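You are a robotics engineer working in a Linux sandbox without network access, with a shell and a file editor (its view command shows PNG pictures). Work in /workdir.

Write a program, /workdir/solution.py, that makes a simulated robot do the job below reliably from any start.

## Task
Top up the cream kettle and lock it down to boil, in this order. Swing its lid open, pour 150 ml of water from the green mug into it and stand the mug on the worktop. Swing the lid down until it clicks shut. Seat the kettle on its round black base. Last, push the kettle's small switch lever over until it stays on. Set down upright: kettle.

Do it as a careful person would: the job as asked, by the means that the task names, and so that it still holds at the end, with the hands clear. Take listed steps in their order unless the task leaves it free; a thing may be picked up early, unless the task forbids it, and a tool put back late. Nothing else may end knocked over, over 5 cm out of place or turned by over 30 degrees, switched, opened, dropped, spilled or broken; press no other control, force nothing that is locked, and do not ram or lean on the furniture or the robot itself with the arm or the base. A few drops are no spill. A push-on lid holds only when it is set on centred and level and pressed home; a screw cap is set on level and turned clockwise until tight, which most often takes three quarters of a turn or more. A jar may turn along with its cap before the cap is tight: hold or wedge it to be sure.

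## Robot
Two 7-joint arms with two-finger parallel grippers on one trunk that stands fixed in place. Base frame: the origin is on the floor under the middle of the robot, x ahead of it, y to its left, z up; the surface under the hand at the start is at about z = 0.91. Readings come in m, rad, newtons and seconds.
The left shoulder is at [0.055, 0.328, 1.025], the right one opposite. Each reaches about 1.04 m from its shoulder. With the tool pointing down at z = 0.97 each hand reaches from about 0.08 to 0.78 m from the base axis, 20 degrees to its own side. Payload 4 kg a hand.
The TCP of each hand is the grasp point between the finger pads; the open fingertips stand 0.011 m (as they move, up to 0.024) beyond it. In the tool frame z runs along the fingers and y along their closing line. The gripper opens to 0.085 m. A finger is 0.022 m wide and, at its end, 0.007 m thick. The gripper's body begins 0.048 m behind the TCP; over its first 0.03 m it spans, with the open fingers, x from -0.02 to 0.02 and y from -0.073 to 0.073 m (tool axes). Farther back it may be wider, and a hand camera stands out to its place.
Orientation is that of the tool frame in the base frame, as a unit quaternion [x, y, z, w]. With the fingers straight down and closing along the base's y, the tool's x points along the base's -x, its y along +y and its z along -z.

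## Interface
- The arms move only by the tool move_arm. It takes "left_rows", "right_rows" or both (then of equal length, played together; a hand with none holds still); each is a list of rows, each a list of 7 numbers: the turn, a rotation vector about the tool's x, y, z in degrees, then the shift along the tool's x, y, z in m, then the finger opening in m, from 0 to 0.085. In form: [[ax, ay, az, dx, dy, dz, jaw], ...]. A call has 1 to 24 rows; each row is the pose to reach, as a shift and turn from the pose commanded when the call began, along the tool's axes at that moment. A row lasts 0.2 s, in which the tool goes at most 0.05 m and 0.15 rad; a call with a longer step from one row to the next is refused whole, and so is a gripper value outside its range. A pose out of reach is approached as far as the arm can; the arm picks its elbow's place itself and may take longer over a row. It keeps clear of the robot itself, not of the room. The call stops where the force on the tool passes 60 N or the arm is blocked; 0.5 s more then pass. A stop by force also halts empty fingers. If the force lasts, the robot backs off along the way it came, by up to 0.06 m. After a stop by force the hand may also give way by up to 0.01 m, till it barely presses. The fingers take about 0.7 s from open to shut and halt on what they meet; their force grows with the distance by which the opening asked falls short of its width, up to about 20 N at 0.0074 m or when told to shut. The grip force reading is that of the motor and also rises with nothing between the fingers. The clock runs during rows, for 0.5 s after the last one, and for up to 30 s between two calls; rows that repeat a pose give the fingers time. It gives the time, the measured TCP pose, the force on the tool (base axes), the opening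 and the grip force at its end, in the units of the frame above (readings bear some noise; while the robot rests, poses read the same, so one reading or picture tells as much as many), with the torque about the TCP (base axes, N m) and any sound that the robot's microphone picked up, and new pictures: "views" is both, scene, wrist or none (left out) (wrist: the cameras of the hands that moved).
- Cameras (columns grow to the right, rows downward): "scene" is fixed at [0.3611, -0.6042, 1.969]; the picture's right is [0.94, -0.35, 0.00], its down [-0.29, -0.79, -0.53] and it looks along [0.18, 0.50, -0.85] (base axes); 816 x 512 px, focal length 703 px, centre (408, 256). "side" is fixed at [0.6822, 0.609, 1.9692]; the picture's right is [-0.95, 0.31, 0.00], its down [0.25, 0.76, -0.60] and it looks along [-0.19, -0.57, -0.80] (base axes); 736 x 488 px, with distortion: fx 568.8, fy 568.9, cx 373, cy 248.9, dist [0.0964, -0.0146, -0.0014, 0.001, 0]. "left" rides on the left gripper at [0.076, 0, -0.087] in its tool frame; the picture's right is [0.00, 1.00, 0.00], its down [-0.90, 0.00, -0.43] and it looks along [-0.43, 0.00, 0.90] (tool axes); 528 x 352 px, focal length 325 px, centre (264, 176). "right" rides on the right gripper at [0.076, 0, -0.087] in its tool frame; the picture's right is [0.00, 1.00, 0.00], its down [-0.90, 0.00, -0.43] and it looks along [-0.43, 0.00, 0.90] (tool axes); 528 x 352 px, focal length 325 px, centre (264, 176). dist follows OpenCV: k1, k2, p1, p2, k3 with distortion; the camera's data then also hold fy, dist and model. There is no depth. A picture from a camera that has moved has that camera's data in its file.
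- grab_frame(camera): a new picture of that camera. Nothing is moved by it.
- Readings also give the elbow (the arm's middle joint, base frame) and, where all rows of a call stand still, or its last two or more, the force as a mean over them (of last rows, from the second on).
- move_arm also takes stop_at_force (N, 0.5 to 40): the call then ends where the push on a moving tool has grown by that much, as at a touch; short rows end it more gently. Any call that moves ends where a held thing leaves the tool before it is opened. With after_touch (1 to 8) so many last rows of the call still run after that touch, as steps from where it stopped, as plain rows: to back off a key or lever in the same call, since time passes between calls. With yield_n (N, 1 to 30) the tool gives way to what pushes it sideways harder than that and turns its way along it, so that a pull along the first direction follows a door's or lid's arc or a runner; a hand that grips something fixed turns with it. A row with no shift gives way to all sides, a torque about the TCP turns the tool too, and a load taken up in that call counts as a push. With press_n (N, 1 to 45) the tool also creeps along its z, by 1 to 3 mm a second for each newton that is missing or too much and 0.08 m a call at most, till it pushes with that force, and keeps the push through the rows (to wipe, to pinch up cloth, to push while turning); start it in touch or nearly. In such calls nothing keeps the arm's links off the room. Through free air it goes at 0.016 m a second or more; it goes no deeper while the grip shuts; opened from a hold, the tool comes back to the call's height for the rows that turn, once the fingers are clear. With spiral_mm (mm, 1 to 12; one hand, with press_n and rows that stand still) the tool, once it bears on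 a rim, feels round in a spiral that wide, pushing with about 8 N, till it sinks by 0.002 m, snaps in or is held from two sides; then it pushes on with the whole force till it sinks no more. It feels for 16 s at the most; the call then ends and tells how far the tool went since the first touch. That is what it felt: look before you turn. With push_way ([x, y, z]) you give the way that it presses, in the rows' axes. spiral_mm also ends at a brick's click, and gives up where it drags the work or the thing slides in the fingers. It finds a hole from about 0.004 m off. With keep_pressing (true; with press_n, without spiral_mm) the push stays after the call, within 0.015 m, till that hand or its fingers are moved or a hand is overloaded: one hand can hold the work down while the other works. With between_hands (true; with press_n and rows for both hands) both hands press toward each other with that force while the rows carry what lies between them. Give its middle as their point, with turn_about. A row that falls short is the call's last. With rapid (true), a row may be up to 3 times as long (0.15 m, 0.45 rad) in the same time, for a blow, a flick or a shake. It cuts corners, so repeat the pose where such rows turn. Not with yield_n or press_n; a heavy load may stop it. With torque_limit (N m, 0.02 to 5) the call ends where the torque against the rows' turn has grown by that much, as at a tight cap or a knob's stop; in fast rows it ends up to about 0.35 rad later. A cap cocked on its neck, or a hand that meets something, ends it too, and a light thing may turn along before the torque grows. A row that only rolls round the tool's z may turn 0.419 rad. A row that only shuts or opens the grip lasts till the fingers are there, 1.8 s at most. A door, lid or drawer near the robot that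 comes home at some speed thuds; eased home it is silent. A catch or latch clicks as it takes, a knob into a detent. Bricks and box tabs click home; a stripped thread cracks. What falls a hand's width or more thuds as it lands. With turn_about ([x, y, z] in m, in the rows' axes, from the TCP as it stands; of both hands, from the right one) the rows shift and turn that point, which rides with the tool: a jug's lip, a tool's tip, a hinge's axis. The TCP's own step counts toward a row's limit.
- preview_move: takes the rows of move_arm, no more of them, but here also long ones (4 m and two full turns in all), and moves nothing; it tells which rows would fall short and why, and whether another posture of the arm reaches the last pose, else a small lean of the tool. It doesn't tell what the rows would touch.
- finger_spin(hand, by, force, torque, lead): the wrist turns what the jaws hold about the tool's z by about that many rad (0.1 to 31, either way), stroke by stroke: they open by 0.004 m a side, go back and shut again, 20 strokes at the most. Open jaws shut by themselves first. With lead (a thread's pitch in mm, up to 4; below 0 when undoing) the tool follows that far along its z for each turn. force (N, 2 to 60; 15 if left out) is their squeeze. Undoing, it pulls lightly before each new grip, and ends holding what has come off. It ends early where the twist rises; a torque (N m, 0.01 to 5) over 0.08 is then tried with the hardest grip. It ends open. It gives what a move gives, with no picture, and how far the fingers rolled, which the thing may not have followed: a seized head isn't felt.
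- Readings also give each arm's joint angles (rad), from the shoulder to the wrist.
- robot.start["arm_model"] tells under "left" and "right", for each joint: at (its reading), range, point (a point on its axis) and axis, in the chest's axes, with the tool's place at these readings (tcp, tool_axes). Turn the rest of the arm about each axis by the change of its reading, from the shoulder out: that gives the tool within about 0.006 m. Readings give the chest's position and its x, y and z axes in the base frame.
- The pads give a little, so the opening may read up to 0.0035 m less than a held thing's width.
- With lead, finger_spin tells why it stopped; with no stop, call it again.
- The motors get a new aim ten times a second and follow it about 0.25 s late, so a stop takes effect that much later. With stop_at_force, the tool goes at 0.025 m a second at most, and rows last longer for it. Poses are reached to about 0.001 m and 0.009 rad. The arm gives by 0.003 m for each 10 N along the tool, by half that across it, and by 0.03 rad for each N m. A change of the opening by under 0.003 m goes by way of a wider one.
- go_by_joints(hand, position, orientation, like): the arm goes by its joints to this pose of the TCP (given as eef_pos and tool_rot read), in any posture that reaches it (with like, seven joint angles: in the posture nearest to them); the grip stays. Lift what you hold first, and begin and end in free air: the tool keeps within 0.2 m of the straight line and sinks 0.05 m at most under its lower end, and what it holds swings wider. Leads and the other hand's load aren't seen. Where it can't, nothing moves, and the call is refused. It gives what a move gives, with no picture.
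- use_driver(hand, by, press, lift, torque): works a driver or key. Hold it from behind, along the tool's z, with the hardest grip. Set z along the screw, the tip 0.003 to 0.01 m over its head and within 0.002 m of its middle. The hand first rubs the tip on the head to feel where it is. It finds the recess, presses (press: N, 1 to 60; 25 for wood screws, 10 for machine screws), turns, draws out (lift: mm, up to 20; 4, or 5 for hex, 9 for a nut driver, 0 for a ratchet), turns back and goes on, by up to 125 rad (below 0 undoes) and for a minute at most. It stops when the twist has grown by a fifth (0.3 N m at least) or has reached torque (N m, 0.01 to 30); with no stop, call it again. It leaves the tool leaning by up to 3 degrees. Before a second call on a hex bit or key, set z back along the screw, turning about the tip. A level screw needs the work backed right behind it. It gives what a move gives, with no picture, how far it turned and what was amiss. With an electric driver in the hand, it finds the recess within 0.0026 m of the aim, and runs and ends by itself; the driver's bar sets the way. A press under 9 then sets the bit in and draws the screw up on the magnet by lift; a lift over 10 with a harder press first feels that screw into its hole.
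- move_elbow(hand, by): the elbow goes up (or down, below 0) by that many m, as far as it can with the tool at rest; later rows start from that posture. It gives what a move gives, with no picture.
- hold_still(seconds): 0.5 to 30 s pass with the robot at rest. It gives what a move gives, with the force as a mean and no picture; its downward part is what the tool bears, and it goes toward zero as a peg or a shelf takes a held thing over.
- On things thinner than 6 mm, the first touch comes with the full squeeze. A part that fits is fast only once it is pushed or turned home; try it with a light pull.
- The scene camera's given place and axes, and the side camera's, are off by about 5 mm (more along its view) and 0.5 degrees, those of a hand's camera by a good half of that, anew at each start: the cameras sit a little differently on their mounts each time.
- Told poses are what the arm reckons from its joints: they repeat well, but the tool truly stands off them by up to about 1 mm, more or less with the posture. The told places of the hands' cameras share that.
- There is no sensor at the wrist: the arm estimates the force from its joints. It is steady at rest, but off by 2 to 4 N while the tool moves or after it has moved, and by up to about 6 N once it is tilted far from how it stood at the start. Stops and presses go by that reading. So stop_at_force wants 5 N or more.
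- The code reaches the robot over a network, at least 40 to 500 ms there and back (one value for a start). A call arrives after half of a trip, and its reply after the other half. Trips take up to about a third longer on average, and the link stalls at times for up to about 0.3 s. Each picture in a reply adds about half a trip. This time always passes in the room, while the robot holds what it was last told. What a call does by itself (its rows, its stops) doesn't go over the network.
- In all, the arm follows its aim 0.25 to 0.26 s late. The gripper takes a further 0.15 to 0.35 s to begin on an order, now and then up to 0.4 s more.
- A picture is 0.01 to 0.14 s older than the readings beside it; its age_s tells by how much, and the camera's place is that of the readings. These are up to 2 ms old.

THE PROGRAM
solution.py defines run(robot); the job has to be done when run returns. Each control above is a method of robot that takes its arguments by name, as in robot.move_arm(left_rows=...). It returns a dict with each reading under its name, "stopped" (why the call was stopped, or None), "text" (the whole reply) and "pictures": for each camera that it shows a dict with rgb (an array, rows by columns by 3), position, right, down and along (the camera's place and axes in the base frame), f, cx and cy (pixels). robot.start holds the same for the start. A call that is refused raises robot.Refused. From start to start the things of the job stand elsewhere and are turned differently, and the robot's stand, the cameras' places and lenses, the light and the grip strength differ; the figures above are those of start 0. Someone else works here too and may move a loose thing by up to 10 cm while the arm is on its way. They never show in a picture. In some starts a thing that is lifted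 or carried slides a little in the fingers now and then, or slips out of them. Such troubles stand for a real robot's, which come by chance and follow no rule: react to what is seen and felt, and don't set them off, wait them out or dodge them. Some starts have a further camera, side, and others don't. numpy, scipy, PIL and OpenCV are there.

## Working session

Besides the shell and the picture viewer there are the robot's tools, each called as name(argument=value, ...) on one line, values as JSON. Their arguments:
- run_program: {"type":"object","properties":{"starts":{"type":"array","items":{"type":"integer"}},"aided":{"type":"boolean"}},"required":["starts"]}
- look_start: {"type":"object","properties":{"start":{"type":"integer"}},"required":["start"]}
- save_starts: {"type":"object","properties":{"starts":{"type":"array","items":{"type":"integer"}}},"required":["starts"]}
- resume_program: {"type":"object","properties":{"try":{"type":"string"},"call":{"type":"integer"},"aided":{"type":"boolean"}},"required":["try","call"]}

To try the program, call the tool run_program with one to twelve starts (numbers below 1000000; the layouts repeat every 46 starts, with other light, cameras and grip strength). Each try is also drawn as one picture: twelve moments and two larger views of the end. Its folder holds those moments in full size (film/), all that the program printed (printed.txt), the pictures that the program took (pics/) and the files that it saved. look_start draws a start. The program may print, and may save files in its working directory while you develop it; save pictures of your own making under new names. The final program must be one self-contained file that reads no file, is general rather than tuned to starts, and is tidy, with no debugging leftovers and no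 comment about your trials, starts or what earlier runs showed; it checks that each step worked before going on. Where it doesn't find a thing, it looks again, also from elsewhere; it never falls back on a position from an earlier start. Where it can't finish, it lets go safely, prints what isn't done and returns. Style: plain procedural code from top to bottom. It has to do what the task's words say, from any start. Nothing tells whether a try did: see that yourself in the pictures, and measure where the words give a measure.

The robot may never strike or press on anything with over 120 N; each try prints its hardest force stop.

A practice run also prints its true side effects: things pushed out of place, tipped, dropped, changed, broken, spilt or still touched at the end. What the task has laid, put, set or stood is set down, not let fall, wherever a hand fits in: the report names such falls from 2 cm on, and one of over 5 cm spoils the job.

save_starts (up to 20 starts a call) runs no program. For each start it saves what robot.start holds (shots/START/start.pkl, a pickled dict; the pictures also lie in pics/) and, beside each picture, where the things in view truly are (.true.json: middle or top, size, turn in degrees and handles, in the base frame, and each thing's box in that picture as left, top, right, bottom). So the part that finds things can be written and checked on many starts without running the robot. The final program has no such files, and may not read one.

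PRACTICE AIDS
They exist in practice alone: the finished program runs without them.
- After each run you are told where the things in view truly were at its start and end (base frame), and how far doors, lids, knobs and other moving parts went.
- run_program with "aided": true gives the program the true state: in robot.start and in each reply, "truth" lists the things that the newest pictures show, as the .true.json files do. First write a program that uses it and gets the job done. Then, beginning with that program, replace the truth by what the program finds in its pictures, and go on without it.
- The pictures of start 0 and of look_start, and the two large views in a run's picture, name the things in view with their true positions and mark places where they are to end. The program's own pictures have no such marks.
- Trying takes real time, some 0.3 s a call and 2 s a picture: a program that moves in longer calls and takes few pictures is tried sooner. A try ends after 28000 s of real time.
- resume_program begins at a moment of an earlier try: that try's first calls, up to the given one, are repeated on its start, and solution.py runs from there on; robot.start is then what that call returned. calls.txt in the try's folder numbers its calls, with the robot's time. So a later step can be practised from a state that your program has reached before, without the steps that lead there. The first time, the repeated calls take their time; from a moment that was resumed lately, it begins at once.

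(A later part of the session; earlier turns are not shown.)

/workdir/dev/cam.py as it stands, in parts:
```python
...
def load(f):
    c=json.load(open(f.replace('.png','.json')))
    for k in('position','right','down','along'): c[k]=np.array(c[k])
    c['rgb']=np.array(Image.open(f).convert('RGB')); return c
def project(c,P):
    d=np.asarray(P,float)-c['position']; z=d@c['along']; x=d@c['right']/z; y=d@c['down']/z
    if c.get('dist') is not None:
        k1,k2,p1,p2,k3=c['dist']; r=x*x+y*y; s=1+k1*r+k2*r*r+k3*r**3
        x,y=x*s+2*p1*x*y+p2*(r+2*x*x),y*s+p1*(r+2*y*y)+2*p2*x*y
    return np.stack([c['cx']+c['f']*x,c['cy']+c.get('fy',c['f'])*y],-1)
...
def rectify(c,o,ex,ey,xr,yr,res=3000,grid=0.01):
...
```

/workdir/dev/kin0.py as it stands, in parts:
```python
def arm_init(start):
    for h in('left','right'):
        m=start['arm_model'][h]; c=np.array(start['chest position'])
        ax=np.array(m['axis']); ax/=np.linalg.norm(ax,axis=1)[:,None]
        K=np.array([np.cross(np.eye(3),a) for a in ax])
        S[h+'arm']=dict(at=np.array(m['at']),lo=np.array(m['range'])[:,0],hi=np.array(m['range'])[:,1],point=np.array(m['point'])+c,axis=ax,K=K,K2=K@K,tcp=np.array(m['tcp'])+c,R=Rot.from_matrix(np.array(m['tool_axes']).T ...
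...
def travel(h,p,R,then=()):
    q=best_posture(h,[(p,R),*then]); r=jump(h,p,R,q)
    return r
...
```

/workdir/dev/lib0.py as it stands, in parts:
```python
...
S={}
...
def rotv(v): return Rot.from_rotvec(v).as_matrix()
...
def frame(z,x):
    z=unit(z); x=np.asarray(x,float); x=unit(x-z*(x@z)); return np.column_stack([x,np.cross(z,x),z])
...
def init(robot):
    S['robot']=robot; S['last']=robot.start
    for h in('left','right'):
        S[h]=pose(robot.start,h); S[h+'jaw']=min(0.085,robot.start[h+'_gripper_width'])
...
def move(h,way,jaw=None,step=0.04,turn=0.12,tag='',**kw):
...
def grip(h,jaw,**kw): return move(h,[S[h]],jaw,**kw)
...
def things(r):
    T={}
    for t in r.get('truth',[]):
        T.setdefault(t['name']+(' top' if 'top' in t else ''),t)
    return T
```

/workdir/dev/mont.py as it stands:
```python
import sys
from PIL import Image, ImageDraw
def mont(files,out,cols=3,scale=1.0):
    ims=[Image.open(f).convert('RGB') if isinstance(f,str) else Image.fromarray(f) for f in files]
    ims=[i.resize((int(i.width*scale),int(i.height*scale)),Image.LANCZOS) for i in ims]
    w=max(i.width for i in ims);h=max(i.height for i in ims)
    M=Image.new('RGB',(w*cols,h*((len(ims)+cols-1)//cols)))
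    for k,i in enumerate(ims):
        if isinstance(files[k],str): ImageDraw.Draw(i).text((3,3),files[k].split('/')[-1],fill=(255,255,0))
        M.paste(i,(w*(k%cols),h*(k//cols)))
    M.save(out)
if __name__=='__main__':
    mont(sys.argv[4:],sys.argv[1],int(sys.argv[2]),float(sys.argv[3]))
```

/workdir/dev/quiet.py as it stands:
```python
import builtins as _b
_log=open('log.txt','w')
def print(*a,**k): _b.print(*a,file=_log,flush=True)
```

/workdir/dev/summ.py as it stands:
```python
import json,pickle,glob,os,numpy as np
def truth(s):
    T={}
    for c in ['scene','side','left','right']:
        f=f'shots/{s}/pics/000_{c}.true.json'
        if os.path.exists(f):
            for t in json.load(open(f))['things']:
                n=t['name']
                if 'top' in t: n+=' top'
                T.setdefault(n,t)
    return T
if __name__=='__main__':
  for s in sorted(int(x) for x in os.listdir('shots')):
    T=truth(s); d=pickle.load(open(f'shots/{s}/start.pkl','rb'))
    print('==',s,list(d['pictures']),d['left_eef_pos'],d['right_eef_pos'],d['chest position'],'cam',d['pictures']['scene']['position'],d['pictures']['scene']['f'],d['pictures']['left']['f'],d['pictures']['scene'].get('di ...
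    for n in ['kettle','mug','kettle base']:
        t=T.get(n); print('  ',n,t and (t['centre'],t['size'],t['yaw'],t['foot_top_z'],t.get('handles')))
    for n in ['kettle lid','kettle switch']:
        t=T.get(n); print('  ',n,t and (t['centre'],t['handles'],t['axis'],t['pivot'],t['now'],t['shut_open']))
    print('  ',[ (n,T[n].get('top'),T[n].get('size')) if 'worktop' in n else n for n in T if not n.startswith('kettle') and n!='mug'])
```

run_program(starts=[0], aided=true)

```text
start 0: the program ran to its end; ended at 119 s after 68 calls; force stops 0; side effects: none; picture: runs/005_start0/film.png
truly, at the start (base frame, m): kettle lid middle [0.598, -0.155, 1.109], turned to -0.0 degrees (shut 0.0, open 82.0); mug middle [0.36, 0.125, 0.957], turned -122.0 degrees; kettle middle [0.57, -0.158, 1.008], turned -172.0 degrees; left kitchen unit worktop top [0.538, 0.003, 0.91], turned -90.0 degrees; kettle base top [0.575, 0.239, 0.927], turned 69.0 degrees; kettle switch middle [0.533, -0.066, 0.932], turned to -0.0 degrees (shut 0.0, open 14.0); microwave power dial middle [0.36, 0.527, 1.044], turned to 180.0 degrees (shut 0.0, open 180.0); microwave timer dial middle [0.36, 0.527, 0.947], turned to 0.0 degrees (shut 0.0, open 300.0); kettle base middle [0.575, 0.239, 0.921], turned -111.0 degrees; microwave door middle [0.388, 0.756, 0.991], turned to 0.0 degrees (shut 0.0, open 100.0)
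truly, at the end (base frame, m): kettle lid middle [0.593, -0.151, 1.109], turned to -0.0 degrees (shut 0.0, open 82.0); mug middle [0.36, 0.125, 0.957], turned -122.0 degrees; kettle middle [0.57, -0.168, 1.008], turned -142.0 degrees; left kitchen unit worktop top [0.538, 0.003, 0.91], turned -90.0 degrees; kettle base top [0.575, 0.239, 0.927], turned 69.0 degrees; kettle switch middle [0.492, -0.107, 0.932], turned to 0.0 degrees (shut 0.0, open 14.0); microwave power dial middle [0.36, 0.527, 1.044], turned to 180.0 degrees (shut 0.0, open 180.0); microwave timer dial middle [0.36, 0.527, 0.947], turned to 0.0 degrees (shut 0.0, open 300.0); kettle base middle [0.575, 0.239, 0.921], turned -111.0 degrees; pepper mill middle [0.748, -0.01, 1.0], turned 90.0 degrees; kettle base plug middle [0.838, 0.08, 1.08], turned -90.0 degrees; plug middle [0.772, -0.48, 0.926], turned -90.0 degrees; microwave door middle [0.388, 0.756, 0.991], turned to 0.0 degrees (shut 0.0, open 100.0)
truly, parts that move: kettle lid turns from 0 (shut) to 82 (open) degrees: -0 at the start, -0 to 82 on the way, -0 at the end; kettle switch turns from 0 (shut) to 14 (open) degrees: -0 at the start, -0 to -0 on the way, 0 at the end; microwave power dial turns from 0 (shut) to 180 (open) degrees: 180 at the start, 180 to 180 on the way, 180 at the end; microwave timer dial turns from 0 (shut) to 300 (open) degrees: 0 at the start, 0 to 0 on the way, 0 at the end; microwave door turns from 0 (shut) to 100 (open) degrees: 0 at the start, 0 to 0 on the way, 0 at the end
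```

```bash
cd /workdir; sed -e "s/, ('mug'.*})\]//" -e 's/ q \[[^]]*\]//' -e "s/, 'handles.*//" runs/005_start0/log.txt | cut -c1-200; ls runs/005_start0/pics | grep png | tr '\n' ' '
```

```text
posture [ 0.88  0.32  0.77  1.18 -0.21  1.3  -0.02] [ 1.17 -0.21  0.46  2.06  1.2   0.59 -1.35] 0.0 0.56
J t 9.7 right [0.5864, -0.156, 1.192] F [-0.1, -2.9, -0.1] T [0.37, 0.01, 0.17] w 0.0852 0.0 None []
down t 11.2 right [0.6074, -0.1532, 1.1468] F [-0.9, -1.2, 1.3] T [0.19, 0.0, 0.12] w 0.0452 0.1 None []
grip t 13.2 right [0.6074, -0.1531, 1.1468] F [-0.5, -1.1, 0.7] T [0.27, -0.06, 0.18] w 0.024 19.2 None []
lid t 18.1 right [0.5158, -0.1656, 1.1952] F [1.0, -4.3, 6.1] T [0.35, 0.4, 0.47] w 0.024 19.4 None []
80.6
lid80 t 19.0 right [0.5158, -0.1656, 1.1952] F [0.9, -4.2, 6.3] T [0.29, 0.5, 0.44] w 0.024 19.4 None []
80.7
open t 20.2 right [0.5164, -0.1654, 1.1937] F [-0.1, -3.9, 2.5] T [0.32, 0.24, 0.5] w 0.0448 0.0 None []
stays 82.0
grip t 24.7 right [0.5164, -0.1656, 1.1937] F [-0.2, -3.2, 2.0] T [0.22, 0.21, 0.3] w 0.0236 20.2 None []
lid84 t 25.6 right [0.5124, -0.166, 1.1932] F [2.1, -4.3, 2.1] T [0.55, 0.01, 0.47] w 0.0236 19.5 None []
82.0
open t 26.8 right [0.5108, -0.1665, 1.1924] F [-1.3, -6.4, 1.5] T [0.49, 0.21, 0.74] w 0.0448 0.0 None []
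stays 82.0
   TRUTH open [('kettle', {'centre': [0.57, -0.158, 1.008], 'yaw': -172.0, 'tilt': 0, 'foot_top_z': [0.91, 1.106]
grip t 31.3 right [0.5108, -0.1663, 1.1924] F [-1.5, -5.3, 1.4] T [0.42, 0.12, 0.65] w 0.024 19.6 None []
lid76 t 32.3 right [0.5221, -0.1649, 1.1943] F [-0.8, -5.2, 0.2] T [0.27, 0.11, 0.49] w 0.024 20.2 None []
73.9
open t 33.6 right [0.5222, -0.165, 1.1943] F [-0.2, -4.2, 0.5] T [0.32, 0.11, 0.45] w 0.0448 0.1 None ['heard: click']
stays -0.0
 t 37.4 right [0.479, -0.1706, 1.2203] F [-2.3, -4.6, 2.2] T [0.55, 0.16, 0.38] w 0.0448 0.1 None []
posture [ 0.27  0.76 -1.33  2.5   1.86  2.01 -2.89] [-0.27  0.49 -1.36  2.5   2.25  1.53 -2.53] 0.1218 3.28
refused  it found no way there; nothing moved
in t 41.3 right [0.4835, -0.1706, 1.0959] F [1.2, -5.4, 2.1] T [0.26, 0.37, 0.7] w 0.0496 0.1 None ['right hand out of reach, approached as far as the arm can: row 4 (row 4: joint 4 at its end (1 is a
   resync, off [-0.0018  0.0003  0.0659]
[1.13, -5.52, 1.83]
grip t 44.9 right [0.4835, -0.1705, 1.0959] F [1.1, -5.5, 1.7] T [0.33, 0.3, 0.86] w 0.024 20.0 None []
   TRUTH grip [('kettle', {'centre': [0.57, -0.159, 1.008], 'yaw': -172.0, 'tilt': 0, 'foot_top_z': [0.91, 1.106]
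lift t 55.3 right [0.485, -0.1697, 1.0852] F [-1.6, -5.3, -0.8] T [0.14, 0.11, 0.6] w 0.0236 20.3 None ['right hand out of reach, approached as far as the arm can: row 3 (row 3: joint 4 at its end (1 
   resync, off [-0.0003  0.0012  0.0452]
   TRUTH lift [('kettle', {'centre': [0.566, -0.153, 1.014], 'yaw': -169.0, 'tilt': 3, 'foot_top_z': [0.908, 1.12]
lift t 56.5 right [0.4854, -0.1696, 1.0864] F [-1.0, -5.8, 0.2] T [0.16, 0.36, 0.61] w 0.0236 19.9 None ['right hand out of reach, approached as far as the arm can: row 1 (row 1: joint 4 at its end (1
   resync, off [0.0001 0.0013 0.0264]
   TRUTH lift [('kettle', {'centre': [0.566, -0.153, 1.014], 'yaw': -170.0, 'tilt': 4, 'foot_top_z': [0.908, 1.12]
lift t 58.3 right [0.487, -0.1687, 1.0881] F [-1.1, -5.2, 0.2] T [-0.06, 0.42, 0.51] w 0.0236 20.2 None ['right hand out of reach, approached as far as the arm can: row 1 (row 1: joint 4 at its end (1
   TRUTH lift [('kettle', {'centre': [0.567, -0.153, 1.015], 'yaw': -170.0, 'tilt': 4, 'foot_top_z': [0.908, 1.122]
[-0.41, -5.0, 0.16]
   TRUTH wait [('kettle', {'centre': [0.566, -0.153, 1.015], 'yaw': -170.0, 'tilt': 4, 'foot_top_z': [0.908, 1.122]
lower t 64.4 right [0.4859, -0.1678, 1.0852] F [-4.4, -5.7, 3.8] T [0.1, 0.32, 0.95] w 0.0236 19.9 None ['right hand out of reach, approached as far as the arm can: row 2 (row 2: joint 4 at its end (1
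   resync, off [0.0006 0.0031 0.0552]
 t 66.4 right [0.4865, -0.1683, 1.0849] F [-1.3, -5.8, 4.2] T [0.17, 0.56, 0.7] w 0.0504 0.0 None []
 t 67.3 right [0.4865, -0.1684, 1.0848] F [-1.2, -5.4, 4.1] T [0.12, 0.53, 0.64] w 0.0504 0.1 None ['right hand out of reach, approached as far as the arm can: row 1 (row 1: joint 4 at its end (1 is a
   resync, off [0.0597 0.0107 0.0444]
   TRUTH away [('kettle', {'centre': [0.564, -0.154, 1.008], 'yaw': -169.0, 'tilt': 0, 'foot_top_z': [0.91, 1.106]
posture [ 0.16 -0.22 -0.31  2.12  0.3   0.5  -0.5 ] [ 0.1  -0.13 -0.35  1.99  0.29  0.53 -0.46] 0.0001 0.69
J t 74.2 right [0.4471, -0.1769, 1.1122] F [0.4, -2.0, 1.2] T [0.28, 0.12, 0.07] w 0.0504 0.0 None []
in t 75.2 right [0.4888, -0.1691, 1.0694] F [0.3, -2.1, 2.5] T [0.18, 0.32, 0.22] w 0.0504 0.0 None []
[0.96, -2.54, 2.83]
grip t 78.4 right [0.4887, -0.1687, 1.0699] F [1.5, -2.9, 3.2] T [0.22, 0.61, 0.25] w 0.0 15.4 None []
   TRUTH grip [('kettle', {'centre': [0.572, -0.166, 1.008], 'yaw': -142.0, 'tilt': 0, 'foot_top_z': [0.91, 1.106]
lift t 80.0 right [0.4883, -0.1678, 1.0803] F [1.0, -2.0, -0.1] T [0.35, 0.12, 0.11] w 0.0 15.4 None []
   TRUTH lift [('kettle', {'centre': [0.572, -0.166, 1.008], 'yaw': -142.0, 'tilt': 0, 'foot_top_z': [0.91, 1.106]
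lift t 81.9 right [0.4882, -0.1684, 1.0999] F [0.0, -3.5, 1.7] T [0.36, 0.21, 0.27] w 0.0 15.7 None []
   TRUTH lift [('kettle', {'centre': [0.572, -0.166, 1.008], 'yaw': -142.0, 'tilt': 0, 'foot_top_z': [0.91, 1.106]
lift t 84.2 right [0.4885, -0.1686, 1.1296] F [-0.2, -3.0, 0.8] T [0.42, -0.01, 0.13] w 0.0 15.6 None []
   TRUTH lift [('kettle', {'centre': [0.572, -0.166, 1.008], 'yaw': -142.0, 'tilt': 0, 'foot_top_z': [0.91, 1.106]
[0.45, -2.51, 0.5]
   TRUTH wait [('kettle', {'centre': [0.572, -0.166, 1.008], 'yaw': -142.0, 'tilt': 0, 'foot_top_z': [0.91, 1.106]
lower t 91.8 right [0.4889, -0.1685, 1.0702] F [-1.2, -4.2, 4.7] T [0.42, 0.4, 0.47] w 0.0 15.6 None []
 t 93.2 right [0.4887, -0.1687, 1.0701] F [-0.5, -3.7, 2.8] T [0.38, 0.25, 0.3] w 0.05 0.0 None []
 t 94.3 right [0.4471, -0.1764, 1.1118] F [-0.5, -3.4, 0.5] T [0.45, 0.03, 0.2] w 0.05 0.1 None []
   TRUTH away [('kettle', {'centre': [0.572, -0.166, 1.008], 'yaw': -142.0, 'tilt': 0, 'foot_top_z': [0.91, 1.106]
posture [-0.    0.28 -0.29  1.24  0.01  1.47  0.39] [ 0.02  0.3  -0.29  1.21  0.02  1.48  0.37] 0.0 0.45
J t 98.3 right [0.516, -0.2099, 1.1435] F [-0.8, -0.3, -0.3] T [0.12, -0.13, -0.03] w 0.05 0.0 None []
in t 99.4 right [0.5246, -0.2028, 1.0845] F [1.1, -0.1, 1.7] T [0.11, 0.13, 0.11] w 0.05 0.1 None []
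[1.58, -0.1, 2.05]
grip t 102.6 right [0.5243, -0.203, 1.0847] F [1.1, -0.4, 1.5] T [0.1, 0.22, 0.13] w 0.0236 19.6 None []
   TRUTH grip [('kettle', {'centre': [0.572, -0.166, 1.008], 'yaw': -142.0, 'tilt': 0, 'foot_top_z': [0.91, 1.106]
lift t 104.1 right [0.5244, -0.2031, 1.0914] F [0.3, 1.0, -6.6] T [-0.15, 0.04, -0.06] w 0.0232 19.5 None []
   TRUTH lift [('kettle', {'centre': [0.57, -0.168, 1.012], 'yaw': -142.0, 'tilt': 2, 'foot_top_z': [0.91, 1.114]
lift t 106.1 right [0.5246, -0.2034, 1.114] F [1.0, 0.1, -12.4] T [0.16, 0.03, -0.07] w 0.0236 19.5 None []
   TRUTH lift [('kettle', {'centre': [0.56, -0.176, 1.027], 'yaw': -142.0, 'tilt': 11, 'foot_top_z': [0.909, 1.144]
lift t 108.4 right [0.5244, -0.2032, 1.1433] F [0.2, -0.9, -14.3] T [0.11, 0.07, -0.07] w 0.0236 20.4 None []
   TRUTH lift [('kettle', {'centre': [0.535, -0.196, 1.048], 'yaw': -142.0, 'tilt': 30, 'foot_top_z': [0.908, 1.188]
[0.09, -1.23, -13.86]
   TRUTH wait [('kettle', {'centre': [0.535, -0.196, 1.048], 'yaw': -142.0, 'tilt': 30, 'foot_top_z': [0.908, 1.188]
lower t 115.9 right [0.5242, -0.2036, 1.0852] F [-1.7, 0.3, -3.5] T [-0.08, -0.3, 0.01] w 0.0232 19.8 None []
 t 117.4 right [0.5244, -0.2035, 1.0849] F [1.4, -0.6, -0.1] T [0.12, 0.17, -0.02] w 0.05 0.0 None []
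 t 118.5 right [0.5161, -0.2106, 1.1432] F [0.0, 1.3, -2.5] T [-0.05, -0.11, -0.12] w 0.05 0.0 None []
   TRUTH away [('kettle', {'centre': [0.57, -0.168, 1.008], 'yaw': -142.0, 'tilt': 0, 'foot_top_z': [0.91, 1.106]
000_left.png 000_right.png 000_scene.png 000_side.png 015_side.png 028_side.png 031_side.png 033_side.png 035_side.png 038_side.png 043_side.png 049_side.png 052_side.png 054_side.png 056_side.png 059_side.png 064_side.png 070_side.png 073_side.png 075_side.png 077_side.png 080_side.png 085_side.png 
```

```bash
cd /workdir; cat >> dev/kin0.py <<'E'
KP=np.array([[0.0315,0,0.098],[0.1251,0,0.113],[0.0616,0,0.199],[0.0359,-0.0625,0.022],[-0.0128,0,0.222]])
def kettle6(r,tag=''):
    T=things(r)
    P=[T['kettle']['centre'],T['kettle']['handles'][0],T['kettle lid']['pivot'],T['kettle switch']['pivot'] if 'kettle switch' in T else None,T['kettle lid']['handles'][0] if abs(T['kettle lid']['now'])<0.5 else None]
    ok=[i for i,p in enumerate(P) if p is not None]; P=np.array([P[i] for i in ok]); M=KP[ok]
    R=Rot.align_vectors(P-P.mean(0),M-M.mean(0))[0]; o=P.mean(0)-R.apply(M.mean(0))
    print('     K6',tag,o.round(4),'yaw,pitch,roll',R.as_euler('ZYX',degrees=True).round(1),'lid',T['kettle lid']['now']); return o,R.as_matrix()
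E
cat > dev/e3.py <<'E'
def run(robot):
    init(robot); arm_init(robot.start)
    h='right'
    o,K=kettle6(robot.start)
    R=frame(-K[:,1],K[:,0]); g=o+K@[0.084,0,0.179]
    travel(h,g-R[:,2]*0.12+[0,0,0.05],R,[(g,R),(g+[0,0,-0.06],R)])
    move(h,[(g-R[:,2]*0.07,R),(g,R)],0.05,tag='in',views='both'); print(robot.hold_still(seconds=1)[h+'_mean force'])
    kettle6(grip(h,0,tag='grip'))
    for a,dz in[(5,0.002),(10,0.004),(15,0.006),(20,0.01),(20,0.03),(25,0.03),(30,0.03),(35,0.03),(40,0.03)]:
        kettle6(move(h,[(g+[0,0,dz],rotv(K[:,1]*np.radians(a))@R)],tag=f'lift {a} {dz}',step=0.005,turn=0.03))
    r=robot.hold_still(seconds=5); print(r[h+'_mean force']); kettle6(r); robot.grab_frame(camera='side'); robot.grab_frame(camera='right')
    p,Ra=S[h]
    kettle6(move(h,[(p+[0,0.1,0],Ra)],step=0.01)); kettle6(move(h,[(p,Ra)],step=0.01))
    kettle6(move(h,[(g,Ra)],tag='lower',step=0.005)); kettle6(move(h,[(g,R)],tag='unroll',turn=0.05))
    grip(h,0.05); o,K=kettle6(move(h,[(g-R[:,2]*0.07,R)]))
    R=frame(-K[:,1],K[:,0]); g=o+K@[0.090,0.0,0.108]
    move(h,[(g-R[:,2]*0.07,R),(g,R)],0.06,tag='in2',views='both')
    kettle6(grip(h,0.085,tag='spread'))
    for a,dz in[(5,0.005),(10,0.01),(15,0.015),(20,0.02),(20,0.04),(25,0.04),(30,0.04)]:
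        kettle6(move(h,[(g+[0,0,dz],rotv(K[:,1]*np.radians(a))@R)],tag=f'lift {a} {dz}',step=0.005,turn=0.03))
    r=robot.hold_still(seconds=5); print(r[h+'_mean force']); kettle6(r); robot.grab_frame(camera='side'); robot.grab_frame(camera='right')
    p,Ra=S[h]
    kettle6(move(h,[(p+[0,0.1,0],Ra)],step=0.01)); kettle6(move(h,[(p,Ra)],step=0.01))
    kettle6(move(h,[(g+[0,0,0.01],Ra)],tag='lower',step=0.005)); kettle6(move(h,[(g,R)],tag='unroll',turn=0.05))
    grip(h,0.06); o,K=kettle6(move(h,[(g-R[:,2]*0.07,R)]))
E
cat dev/quiet.py dev/lib0.py dev/kin0.py dev/e3.py > solution.py
```

```text
(no output)
```

run_program(starts=[0], aided=true)

```text
start 0: the program ran to its end; ended at 86 s after 40 calls; force stops 0; side effects: kettle is still touched; picture: runs/006_start0/film.png
truly, at the start (base frame, m): kettle lid middle [0.598, -0.155, 1.109], turned to -0.0 degrees (shut 0.0, open 82.0); mug middle [0.36, 0.125, 0.957], turned -122.0 degrees; kettle middle [0.57, -0.158, 1.008], turned -172.0 degrees; left kitchen unit worktop top [0.538, 0.003, 0.91], turned -90.0 degrees; kettle base top [0.575, 0.239, 0.927], turned 69.0 degrees; kettle switch middle [0.533, -0.066, 0.932], turned to -0.0 degrees (shut 0.0, open 14.0); microwave power dial middle [0.36, 0.527, 1.044], turned to 180.0 degrees (shut 0.0, open 180.0); microwave timer dial middle [0.36, 0.527, 0.947], turned to 0.0 degrees (shut 0.0, open 300.0); kettle base middle [0.575, 0.239, 0.921], turned -111.0 degrees; microwave door middle [0.388, 0.756, 0.991], turned to 0.0 degrees (shut 0.0, open 100.0)
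truly, at the end (base frame, m): kettle lid middle [0.604, -0.062, 1.113], turned to -0.0 degrees (shut 0.0, open 82.0); mug middle [0.36, 0.125, 0.957], turned -122.0 degrees; kettle middle [0.575, -0.046, 1.014], turned 155.0 degrees; kettle base top [0.575, 0.239, 0.927], turned 69.0 degrees; kettle switch middle [0.59, 0.055, 0.941], turned to 0.0 degrees (shut 0.0, open 14.0); microwave power dial middle [0.36, 0.527, 1.044], turned to 180.0 degrees (shut 0.0, open 180.0); pepper mill middle [0.748, -0.01, 1.0], turned 90.0 degrees; microwave timer dial middle [0.36, 0.527, 0.947], turned to 0.0 degrees (shut 0.0, open 300.0); kettle base middle [0.575, 0.239, 0.921], turned -111.0 degrees; kettle base cord middle [0.762, 0.12, 0.942]; kettle base plug middle [0.838, 0.08, 1.08], turned -90.0 degrees; microwave door middle [0.388, 0.756, 0.991], turned to 0.0 degrees (shut 0.0, open 100.0)
truly, parts that move: kettle lid turns from 0 (shut) to 82 (open) degrees: -0 at the start, -0 to -0 on the way, -0 at the end; kettle switch turns from 0 (shut) to 14 (open) degrees: -0 at the start, -0 to -0 on the way, 0 at the end; microwave power dial turns from 0 (shut) to 180 (open) degrees: 180 at the start, 180 to 180 on the way, 180 at the end; microwave timer dial turns from 0 (shut) to 300 (open) degrees: 0 at the start, 0 to 0 on the way, 0 at the end; microwave door turns from 0 (shut) to 100 (open) degrees: 0 at the start, 0 to 0 on the way, 0 at the end; tap spout turns from 0 (shut) to 60 (open) degrees: 0 at the start, 0 to 0 on the way, 0 at the end
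```

```bash
cd /workdir; sed -e 's/ q \[[^]]*\]//' -e 's/None \[\]//' -e 's/yaw,pitch,roll//' -e 's/ lid -0.0//' -e 's/ t [0-9.]* right//' runs/006_start0/log.txt | cut -c1-170 | tr -s ' ' | sed -z 's/\n K6/ K6/g'; python3 dev/mont.py view/a.png 2 0.9 $(ls runs/006_start0/pics/*_side.png | tail -n 3 | sed -n '1p;3p') $(ls runs/006_start0/pics/*_right.png | tail -n 3| sed -n '1p;3p')
```

```text
 K6 [ 0.6011 -0.154 0.91 ] [-1.722e+02 -0.000e+00 1.000e-01]
posture [-0.78 0.93 -0.64 1.28 2.24 -1.77 0.47] [-0.64 1.03 -0.63 1.58 2.22 -1.44 0.78] 0.0 1.87
J [0.534, -0.2844, 1.1393] F [0.3, -2.4, 1.8] T [-0.05, -0.23, -0.32] w 0.0852 0.0 
in [0.5185, -0.1658, 1.0889] F [-1.0, -3.5, 0.9] T [0.03, -0.24, -0.49] w 0.0504 0.1 
[-0.77, -3.12, 0.96]
grip [0.5177, -0.1654, 1.0889] F [-0.5, -3.7, 2.0] T [-0.04, -0.3, -0.42] w 0.0 16.2  K6 [ 0.5697 -0.0974 0.9098] [157.7 -0.2 -0.2]
lift 5 0.002 [0.5182, -0.1652, 1.0913] F [0.3, -3.0, 2.4] T [-0.2, -0.32, -0.32] w 0.0 16.5  K6 [ 0.5697 -0.0974 0.9098] [157.7 -0.2 -0.2]
lift 10 0.004 [0.5182, -0.1657, 1.0932] F [0.9, -3.0, 1.9] T [-0.02, -0.38, -0.25] w 0.0 15.7  K6 [ 0.5697 -0.0974 0.9098] [157.7 -0.2 -0.2]
lift 15 0.006 [0.5178, -0.1653, 1.0953] F [1.1, -2.6, 1.9] T [-0.12, -0.34, -0.24] w 0.0 15.4  K6 [ 0.5697 -0.0974 0.9098] [157.7 -0.2 -0.2]
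lift 20 0.01 [0.5179, -0.1654, 1.0991] F [0.9, -4.8, 1.1] T [0.08, -0.34, -0.35] w 0.0 16.0  K6 [ 0.5697 -0.0974 0.9098] [157.7 -0.2 -0.2]
lift 20 0.03 [0.5175, -0.1651, 1.1197] F [-0.1, -3.6, 0.9] T [0.01, -0.26, -0.54] w 0.0 15.8  K6 [ 0.5697 -0.0974 0.9098] [157.7 -0.2 -0.2]
lift 25 0.03 [0.5182, -0.1653, 1.119] F [-0.4, -3.6, 0.7] T [0.2, -0.3, -0.52] w 0.0 16.0  K6 [ 0.5697 -0.0974 0.9098] [157.7 -0.2 -0.2]
lift 30 0.03 [0.5181, -0.1649, 1.119] F [-0.7, -5.1, 3.4] T [-0.26, -0.3, -0.44] w 0.0 16.4  K6 [ 0.5697 -0.0974 0.9098] [157.7 -0.2 -0.2]
lift 35 0.03 [0.5182, -0.1652, 1.1189] F [1.3, -4.1, 2.7] T [-0.25, -0.31, -0.32] w 0.0 16.1  K6 [ 0.5697 -0.0974 0.9098] [157.7 -0.2 -0.2]
lift 40 0.03 [0.5179, -0.1651, 1.1191] F [0.6, -1.6, 0.2] T [0.18, -0.3, -0.25] w 0.0 16.5  K6 [ 0.5697 -0.0974 0.9098] [157.7 -0.2 -0.2]
[-0.01, -2.16, 0.1] K6 [ 0.5697 -0.0974 0.9098] [157.7 -0.2 -0.2]
 [0.5178, -0.0653, 1.1186] F [-1.6, -6.7, 0.8] T [0.18, -0.43, -0.6] w 0.0 16.4  K6 [ 0.5831 -0.0376 0.9099] [ 1.374e+02 -1.000e-01 -0.000e+00]
 [0.5179, -0.1653, 1.1192] F [-1.4, -2.4, 2.0] T [-0.01, -0.18, -0.61] w 0.0 16.2  K6 [ 0.5831 -0.0376 0.9099] [ 1.374e+02 -1.000e-01 -0.000e+00]
lower [0.5177, -0.1646, 1.0892] F [-0.4, -3.6, 2.1] T [0.14, -0.34, -0.46] w 0.0 15.9  K6 [ 0.5831 -0.0376 0.9099] [ 1.374e+02 -1.000e-01 -0.000e+00]
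unroll [0.518, -0.1652, 1.0888] F [-0.4, -5.0, 1.7] T [0.01, -0.32, -0.48] w 0.0 15.9  K6 [ 0.5831 -0.0376 0.9099] [ 1.374e+02 -1.000e-01 -0.000e+00]
 [0.518, -0.1652, 1.0887] F [-0.5, -4.7, 1.7] T [-0.06, -0.33, -0.47] w 0.05 0.1 
 [0.5273, -0.2351, 1.0891] F [-0.7, -3.9, 3.6] T [-0.27, -0.25, -0.63] w 0.05 0.0  K6 [ 0.5831 -0.0376 0.9099] [ 1.374e+02 -1.000e-01 -0.000e+00]
in2 [0.4773, -0.0542, 1.0273] F [-0.1, -6.5, 3.0] T [-0.25, 0.21, 0.15] w 0.06 0.1 None ['right hand out of reach, approached as far as the arm can: row 8 (row 8: joint 4
 resync, off [-0.0397 -0.0773 0.0092]
spread [0.4772, -0.0541, 1.027] F [-0.4, -6.4, 2.7] T [-0.29, 0.17, 0.12] w 0.0852 0.1  K6 [ 0.5831 -0.0376 0.9099] [ 1.374e+02 -1.000e-01 -0.000e+00]
lift 5 0.005 [0.5172, 0.0229, 1.022] F [-0.3, -8.3, 3.5] T [-0.23, 0.31, 0.45] w 0.0848 0.1  K6 [ 0.5842 -0.0356 0.9101] [1.35e+02 1.00e-01 1.00e-01]
lift 10 0.01 [0.5161, 0.0234, 1.0269] F [-0.9, -5.5, -2.4] T [0.33, 0.36, 0.36] w 0.086 0.0  K6 [ 0.5847 -0.0355 0.9099] [ 1.347e+02 -1.000e-01 -1.000e-01]
lift 15 0.015 [0.5179, 0.0225, 1.0311] F [2.1, -6.9, -6.8] T [0.52, 0.59, 0.4] w 0.0848 0.1  K6 [ 0.5877 -0.0408 0.9116] [ 1.327e+02 1.200e+00 -1.000e-01]
lift 20 0.02 [0.5159, 0.0226, 1.0383] F [-2.0, -8.4, 3.7] T [-0.1, 0.31, 0.25] w 0.086 0.1  K6 [ 0.5877 -0.0415 0.9099] [127.2 -0. -0.2]
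lift 20 0.04 [0.5173, 0.0232, 1.058] F [-0.8, -7.6, 2.4] T [-0.16, 0.09, 0.32] w 0.0852 0.0  K6 [ 0.5884 -0.0406 0.91 ] [125.9 -0. -0. ]
lift 25 0.04 [0.5164, 0.0234, 1.0573] F [-2.4, -5.6, 4.1] T [-0.3, 0.5, 0.19] w 0.0852 0.1  K6 [ 0.5901 -0.0411 0.9099] [ 1.265e+02 -1.000e-01 -1.000e-01]
lift 30 0.04 [0.5167, 0.0231, 1.0578] F [-2.0, -5.1, 2.0] T [-0.1, 0.31, 0.09] w 0.0852 0.0  K6 [ 0.594 -0.0427 0.91 ] [128. -0. 0.]
[-1.67, -5.54, 2.44] K6 [ 0.594 -0.0427 0.91 ] [128. -0. 0.]
 [0.5173, 0.1228, 1.0565] F [2.8, -8.5, 1.3] T [-0.17, 0.05, 0.49] w 0.0852 0.4  K6 [0.5705 0.0095 0.91 ] [115.8 -0. 0. ]
 [0.5165, 0.0226, 1.0575] F [0.1, -6.1, 3.8] T [-0.2, 0.49, 0.29] w 0.0848 0.1  K6 [ 0.5948 -0.044 0.9099] [ 1.475e+02 -1.000e-01 0.000e+00]
lower [0.5137, 0.0263, 1.0339] F [-4.0, -1.7, 14.4] T [-0.5, 0.43, 0.21] w 0.0856 0.8  K6 [ 0.6025 -0.0492 0.91 ] [148.6 -0. -0. ]
unroll [0.5266, 0.0177, 1.0452] F [4.6, -11.7, 41.0] T [-6.77, -5.85, 0.03] w 0.086 1.2 
 resync, off [ 0.0096 -0.0054 0.0271] K6 [ 0.611 -0.0521 0.9178] [147.8 -5.1 -3.2]
 [0.5264, 0.0178, 1.0453] F [5.8, -12.6, 39.1] T [-6.59, -6.01, 0.17] w 0.086 20.0 
 [0.5035, 0.0062, 1.0361] F [1.4, -2.8, 1.1] T [-0.73, -0.29, 0.11] w 0.0796 8.2 stopped in row 2 (right hand): the arm was blocked; the commanded pose is now the measure
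 resync, off [0.0339 0.0346 0.0181] K6 [ 0.5993 -0.055 0.9136] [155.8 -2.6 -0.8]
```

View /workdir/view/a.png

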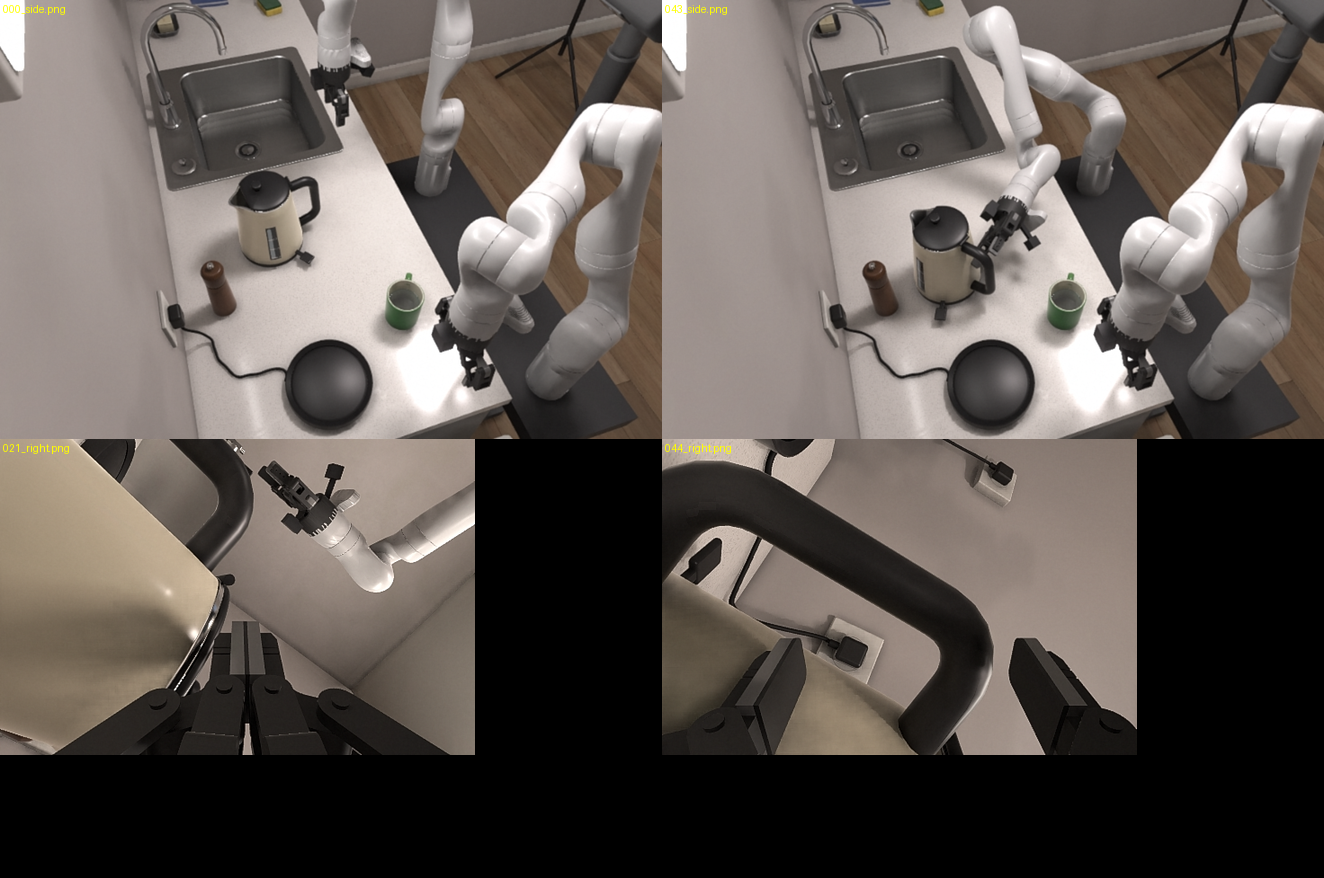

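```bash
cd /workdir; ls runs/006_start0/film runs/006_start0/pics | grep png | tr '\n' ' '; head -3 runs/006_start0/calls.txt; python3 dev/mont.py view/a.png 3 0.65 $(ls runs/006_start0/film/*.png | head -3) $(ls runs/006_start0/pics/00[1-9]*.png)
```

```text
00_0s.png 01_11s.png 02_19s.png 03_24s.png 04_30s.png 05_41s.png 06_47s.png 07_59s.png 08_64s.png 09_72s.png 10_85s.png 11_86s.png 000_left.png 000_right.png 000_scene.png 000_side.png 003_right.png 003_scene.png 020_side.png 021_right.png 030_right.png 030_scene.png 043_side.png 044_right.png 1 11.1 s go_by_joints
2 13.3 s move_arm
3 15.2 s hold_still
```

View /workdir/view/a.png

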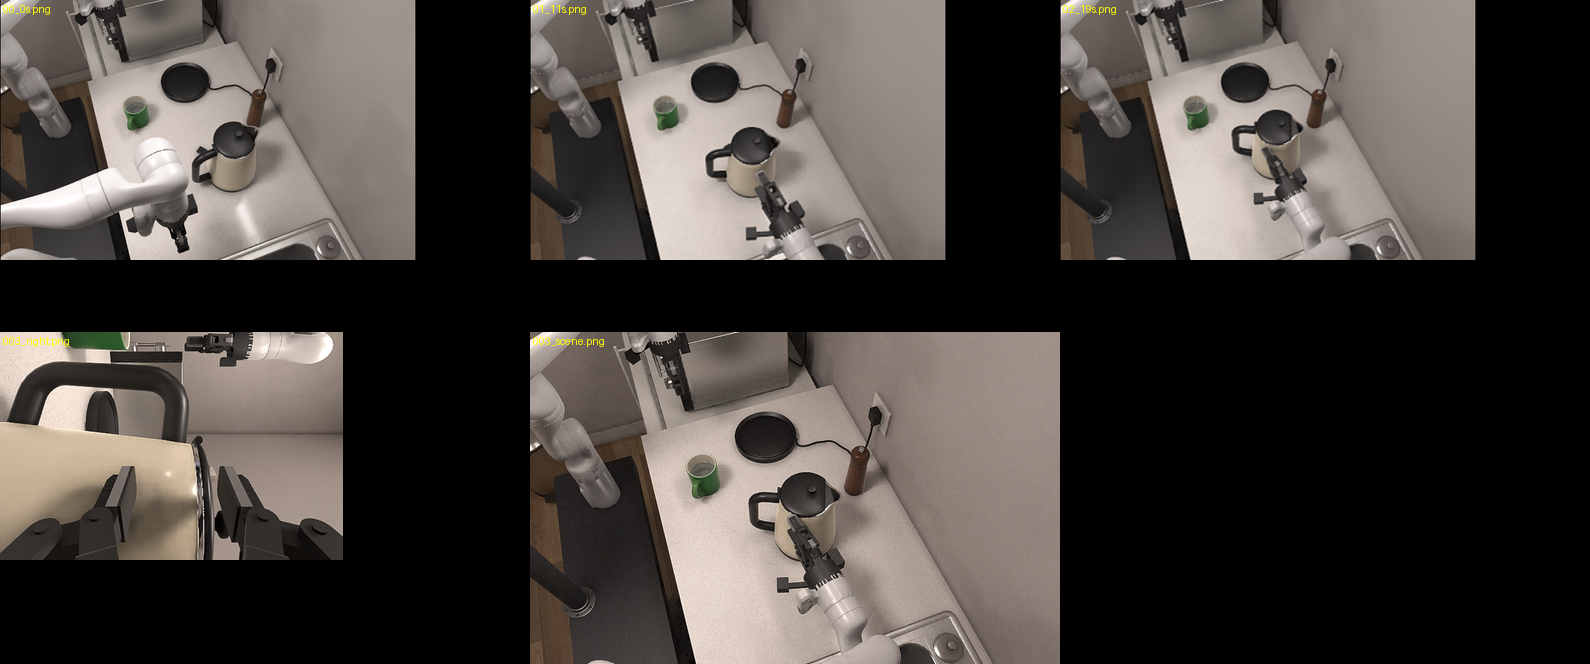

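```bash
cd /workdir; for f in runs/005_start0/log.txt runs/006_start0/log.txt; do grep -E '^(posture|J|down|lid |in )' $f | sed -e 's/ F .* q / q /' | cut -c1-150 | head -12; done; python3 - <<'E'
import sys; sys.path.insert(0,'dev')
from summ import *; from cam import *; from mont import mont
ims=[rectify(load(f'runs/006_start0/pics/{n}.png'),[0.3737,0.3354,1.1297],[-1,0,0],[0,0,1],(-0.12,0.16),(-0.03,0.40),res=1800) for n in['021_right']]
ims+=[rectify(load(f'shots/33/pics/000_scene.png'),[0.3734,-0.3354,1.1292],[-1,0,0],[0,0,1],(-0.12,0.16),(-0.03,0.40),res=1800)]
mont(ims,'view/a.png',2)
E
```

```text
posture [ 0.88  0.32  0.77  1.18 -0.21  1.3  -0.02] [ 1.17 -0.21  0.46  2.06  1.2   0.59 -1.35] 0.0 0.56
J t 9.7 right [0.5864, -0.156, 1.192] q [0.885, 0.312, 0.782, 1.183, -0.209, 1.29, -0.028] None []
down t 11.2 right [0.6074, -0.1532, 1.1468] q [0.848, 0.363, 0.756, 1.262, -0.246, 1.169, 0.003] None []
lid t 18.1 right [0.5158, -0.1656, 1.1952] q [1.138, -0.211, 0.435, 2.063, 1.199, 0.588, -1.351] None []
posture [ 0.27  0.76 -1.33  2.5   1.86  2.01 -2.89] [-0.27  0.49 -1.36  2.5   2.25  1.53 -2.53] 0.1218 3.28
in t 41.3 right [0.4835, -0.1706, 1.0959] q [0.869, -0.014, 0.134, 2.539, 2.292, 0.796, -2.667] None ['right hand out of reach, approached as far as t
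posture [ 0.16 -0.22 -0.31  2.12  0.3   0.5  -0.5 ] [ 0.1  -0.13 -0.35  1.99  0.29  0.53 -0.46] 0.0001 0.69
J t 74.2 right [0.4471, -0.1769, 1.1122] q [0.15, -0.223, -0.325, 2.119, 0.309, 0.499, -0.52] None []
in t 75.2 right [0.4888, -0.1691, 1.0694] q [0.021, -0.059, -0.456, 2.142, 0.576, 0.347, -0.771] None []
posture [-0.    0.28 -0.29  1.24  0.01  1.47  0.39] [ 0.02  0.3  -0.29  1.21  0.02  1.48  0.37] 0.0 0.45
J t 98.3 right [0.516, -0.2099, 1.1435] q [-0.017, 0.279, -0.316, 1.246, 0.019, 1.466, 0.379] None []
in t 99.4 right [0.5246, -0.2028, 1.0845] q [-0.007, 0.311, -0.314, 1.395, 0.03, 1.288, 0.368] None []
posture [-0.78  0.93 -0.64  1.28  2.24 -1.77  0.47] [-0.64  1.03 -0.63  1.58  2.22 -1.44  0.78] 0.0 1.87
J t 11.1 right [0.534, -0.2844, 1.1393] q [-0.768, 0.92, -0.602, 1.285, 2.22, -1.782, 0.49] None []
in t 13.3 right [0.5185, -0.1658, 1.0889] q [-0.632, 0.909, -0.62, 1.559, 2.155, -1.506, 0.689] None []
```

View /workdir/view/a.png

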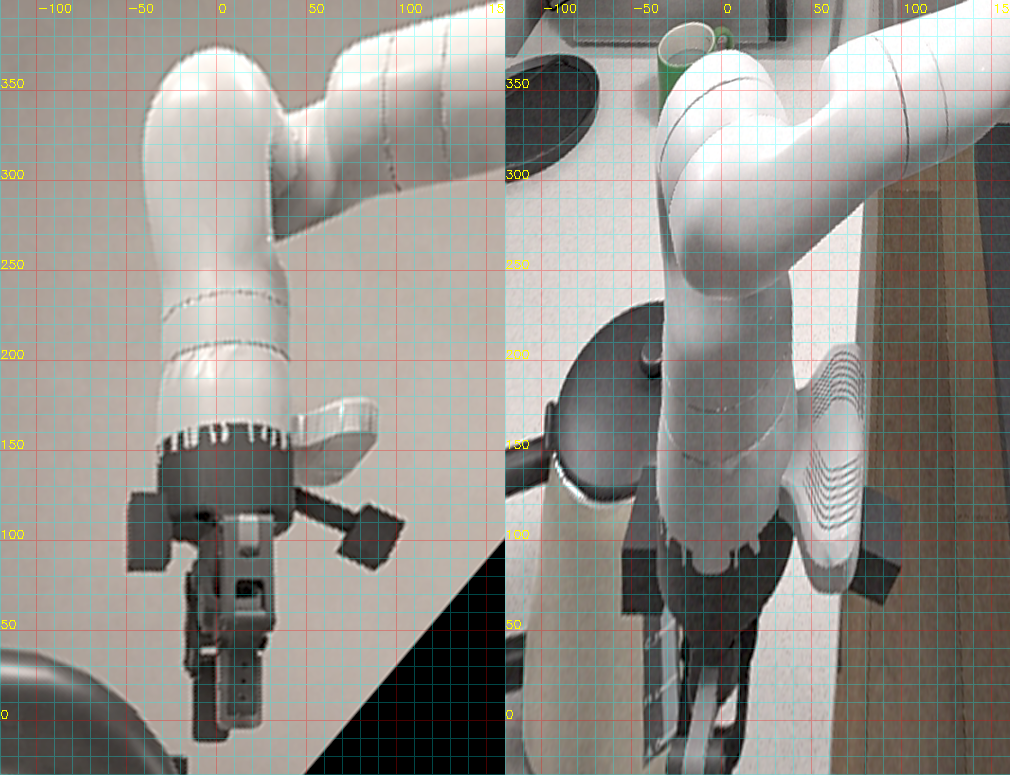

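```bash
cd /workdir; python3 - <<'E'
import sys; sys.path.insert(0,'dev')
from summ import *; from cam import *; from mont import mont
def stack(o,ex,ey,xr,yr,res,sel=lambda p:True):
    acc=[];
    for s in range(36):
        T=truth(s); d=pickle.load(open(f'shots/{s}/start.pkl','rb'))
        W=np.array(T['microwave power dial']['centre'])-[0.36,0.527,1.044]+[0.538-0.298,0.003+0.3735,0.91]
        for n in('scene','side'):
            c=d['pictures'][n]
            if not sel(c['position']): continue
            xs=np.arange(xr[0],xr[1],1/res); ys=np.arange(yr[1],yr[0],-1/res)
            P=W+o+xs[None,:,None]*np.array(ex)+ys[:,None,None]*np.array(ey)
            uv=project(c,P).astype(np.float32)-0.5
            im=cv2.remap(c['rgb'].astype(np.float32),uv[...,0],uv[...,1],cv2.INTER_LINEAR,borderValue=(np.nan,)*3); acc.append(im.astype(np.float16))
    im=np.nan_to_num(np.nanmedian(np.array(acc,np.float32),0)).astype(np.uint8)
    for g in np.arange(np.ceil(xr[0]*10),xr[1]*10):
        u=int((g/10-xr[0])*res); im[::4,u]=(255,0,0); cv2.putText(im,f'{g/10:.1f}',(u,10),0,0.35,(255,255,0))
    for g in np.arange(np.ceil(yr[0]*10+.01),yr[1]*10):
        v=int((yr[1]-g/10)*res); im[v,::4]=(255,0,0); cv2.putText(im,f'{g/10:.1f}',(0,v),0,0.35,(255,255,0))
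    return im
import warnings; warnings.simplefilter('ignore')
a=stack([0,0,0],[1,0,0],[0,1,0],(-0.1,0.7),(-1.4,0.3),450)
b=stack([0,0.095,0],[1,0,0],[0,0,1],(-0.1,0.7),(-0.1,0.4),450,lambda p:p[1]<0)
c=stack([0,-1.05,0],[1,0,0],[0,0,1],(-0.1,0.7),(-0.1,0.5),450,lambda p:p[1]>0)
e=stack([0.61,0,0],[0,-1,0],[0,0,1],(-0.1,0.7),(-0.1,0.5),450)
mont([a,np.vstack([b,c,e])],'view/a.png',2)
def tri(obs):
    A=np.zeros((3,3));b=np.zeros(3)
    for f,u,v in obs:
        c=load(f); d=ray(c,u,v); d/=np.linalg.norm(d); M=np.eye(3)-np.outer(d,d); A+=M; b+=M@c['position']
    return np.linalg.solve(A,b).round(3)
print('mast foot',tri([('shots/2/pics/000_scene.png',668,375),('shots/6/pics/000_scene.png',145,235),('shots/3/pics/000_scene.png',645,355)]))
print('head',tri([('shots/35/pics/000_scene.png',67,60),('shots/32/pics/000_scene.png',745,75)]))
for s in range(36):
    T=truth(s); print((np.array(T['microwave power dial']['centre'])-[0.36,0.527,1.044]+[0.24,0.3765,0.91])[:2].round(3),end='')
E
```

```text
mast foot [-0.08  -0.007  0.739]
head [-0.016 -0.004  1.536]
[0.24  0.376][0.29  0.326][0.34  0.276][0.39  0.326][0.44  0.276][0.29  0.326][0.29  0.376][0.29  0.276][0.24  0.326][0.29  0.326][0.34  0.376][0.24  0.326][0.39  0.326][0.29  0.276][0.29  0.326][0.34  0.326][0.24  0.376][0.44  0.276][0.29  0.326][0.39  0.326][0.29  0.376][0.29  0.326][0.34  0.326][0.29  0.276][0.29  0.276][0.39  0.326][0.29  0.376][0.29  0.326][0.29  0.326][0.29  0.376][0.24  0.326][0.44  0.276][0.34  0.326][0.34  0.376][0.34  0.276][0.24  0.276]
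```

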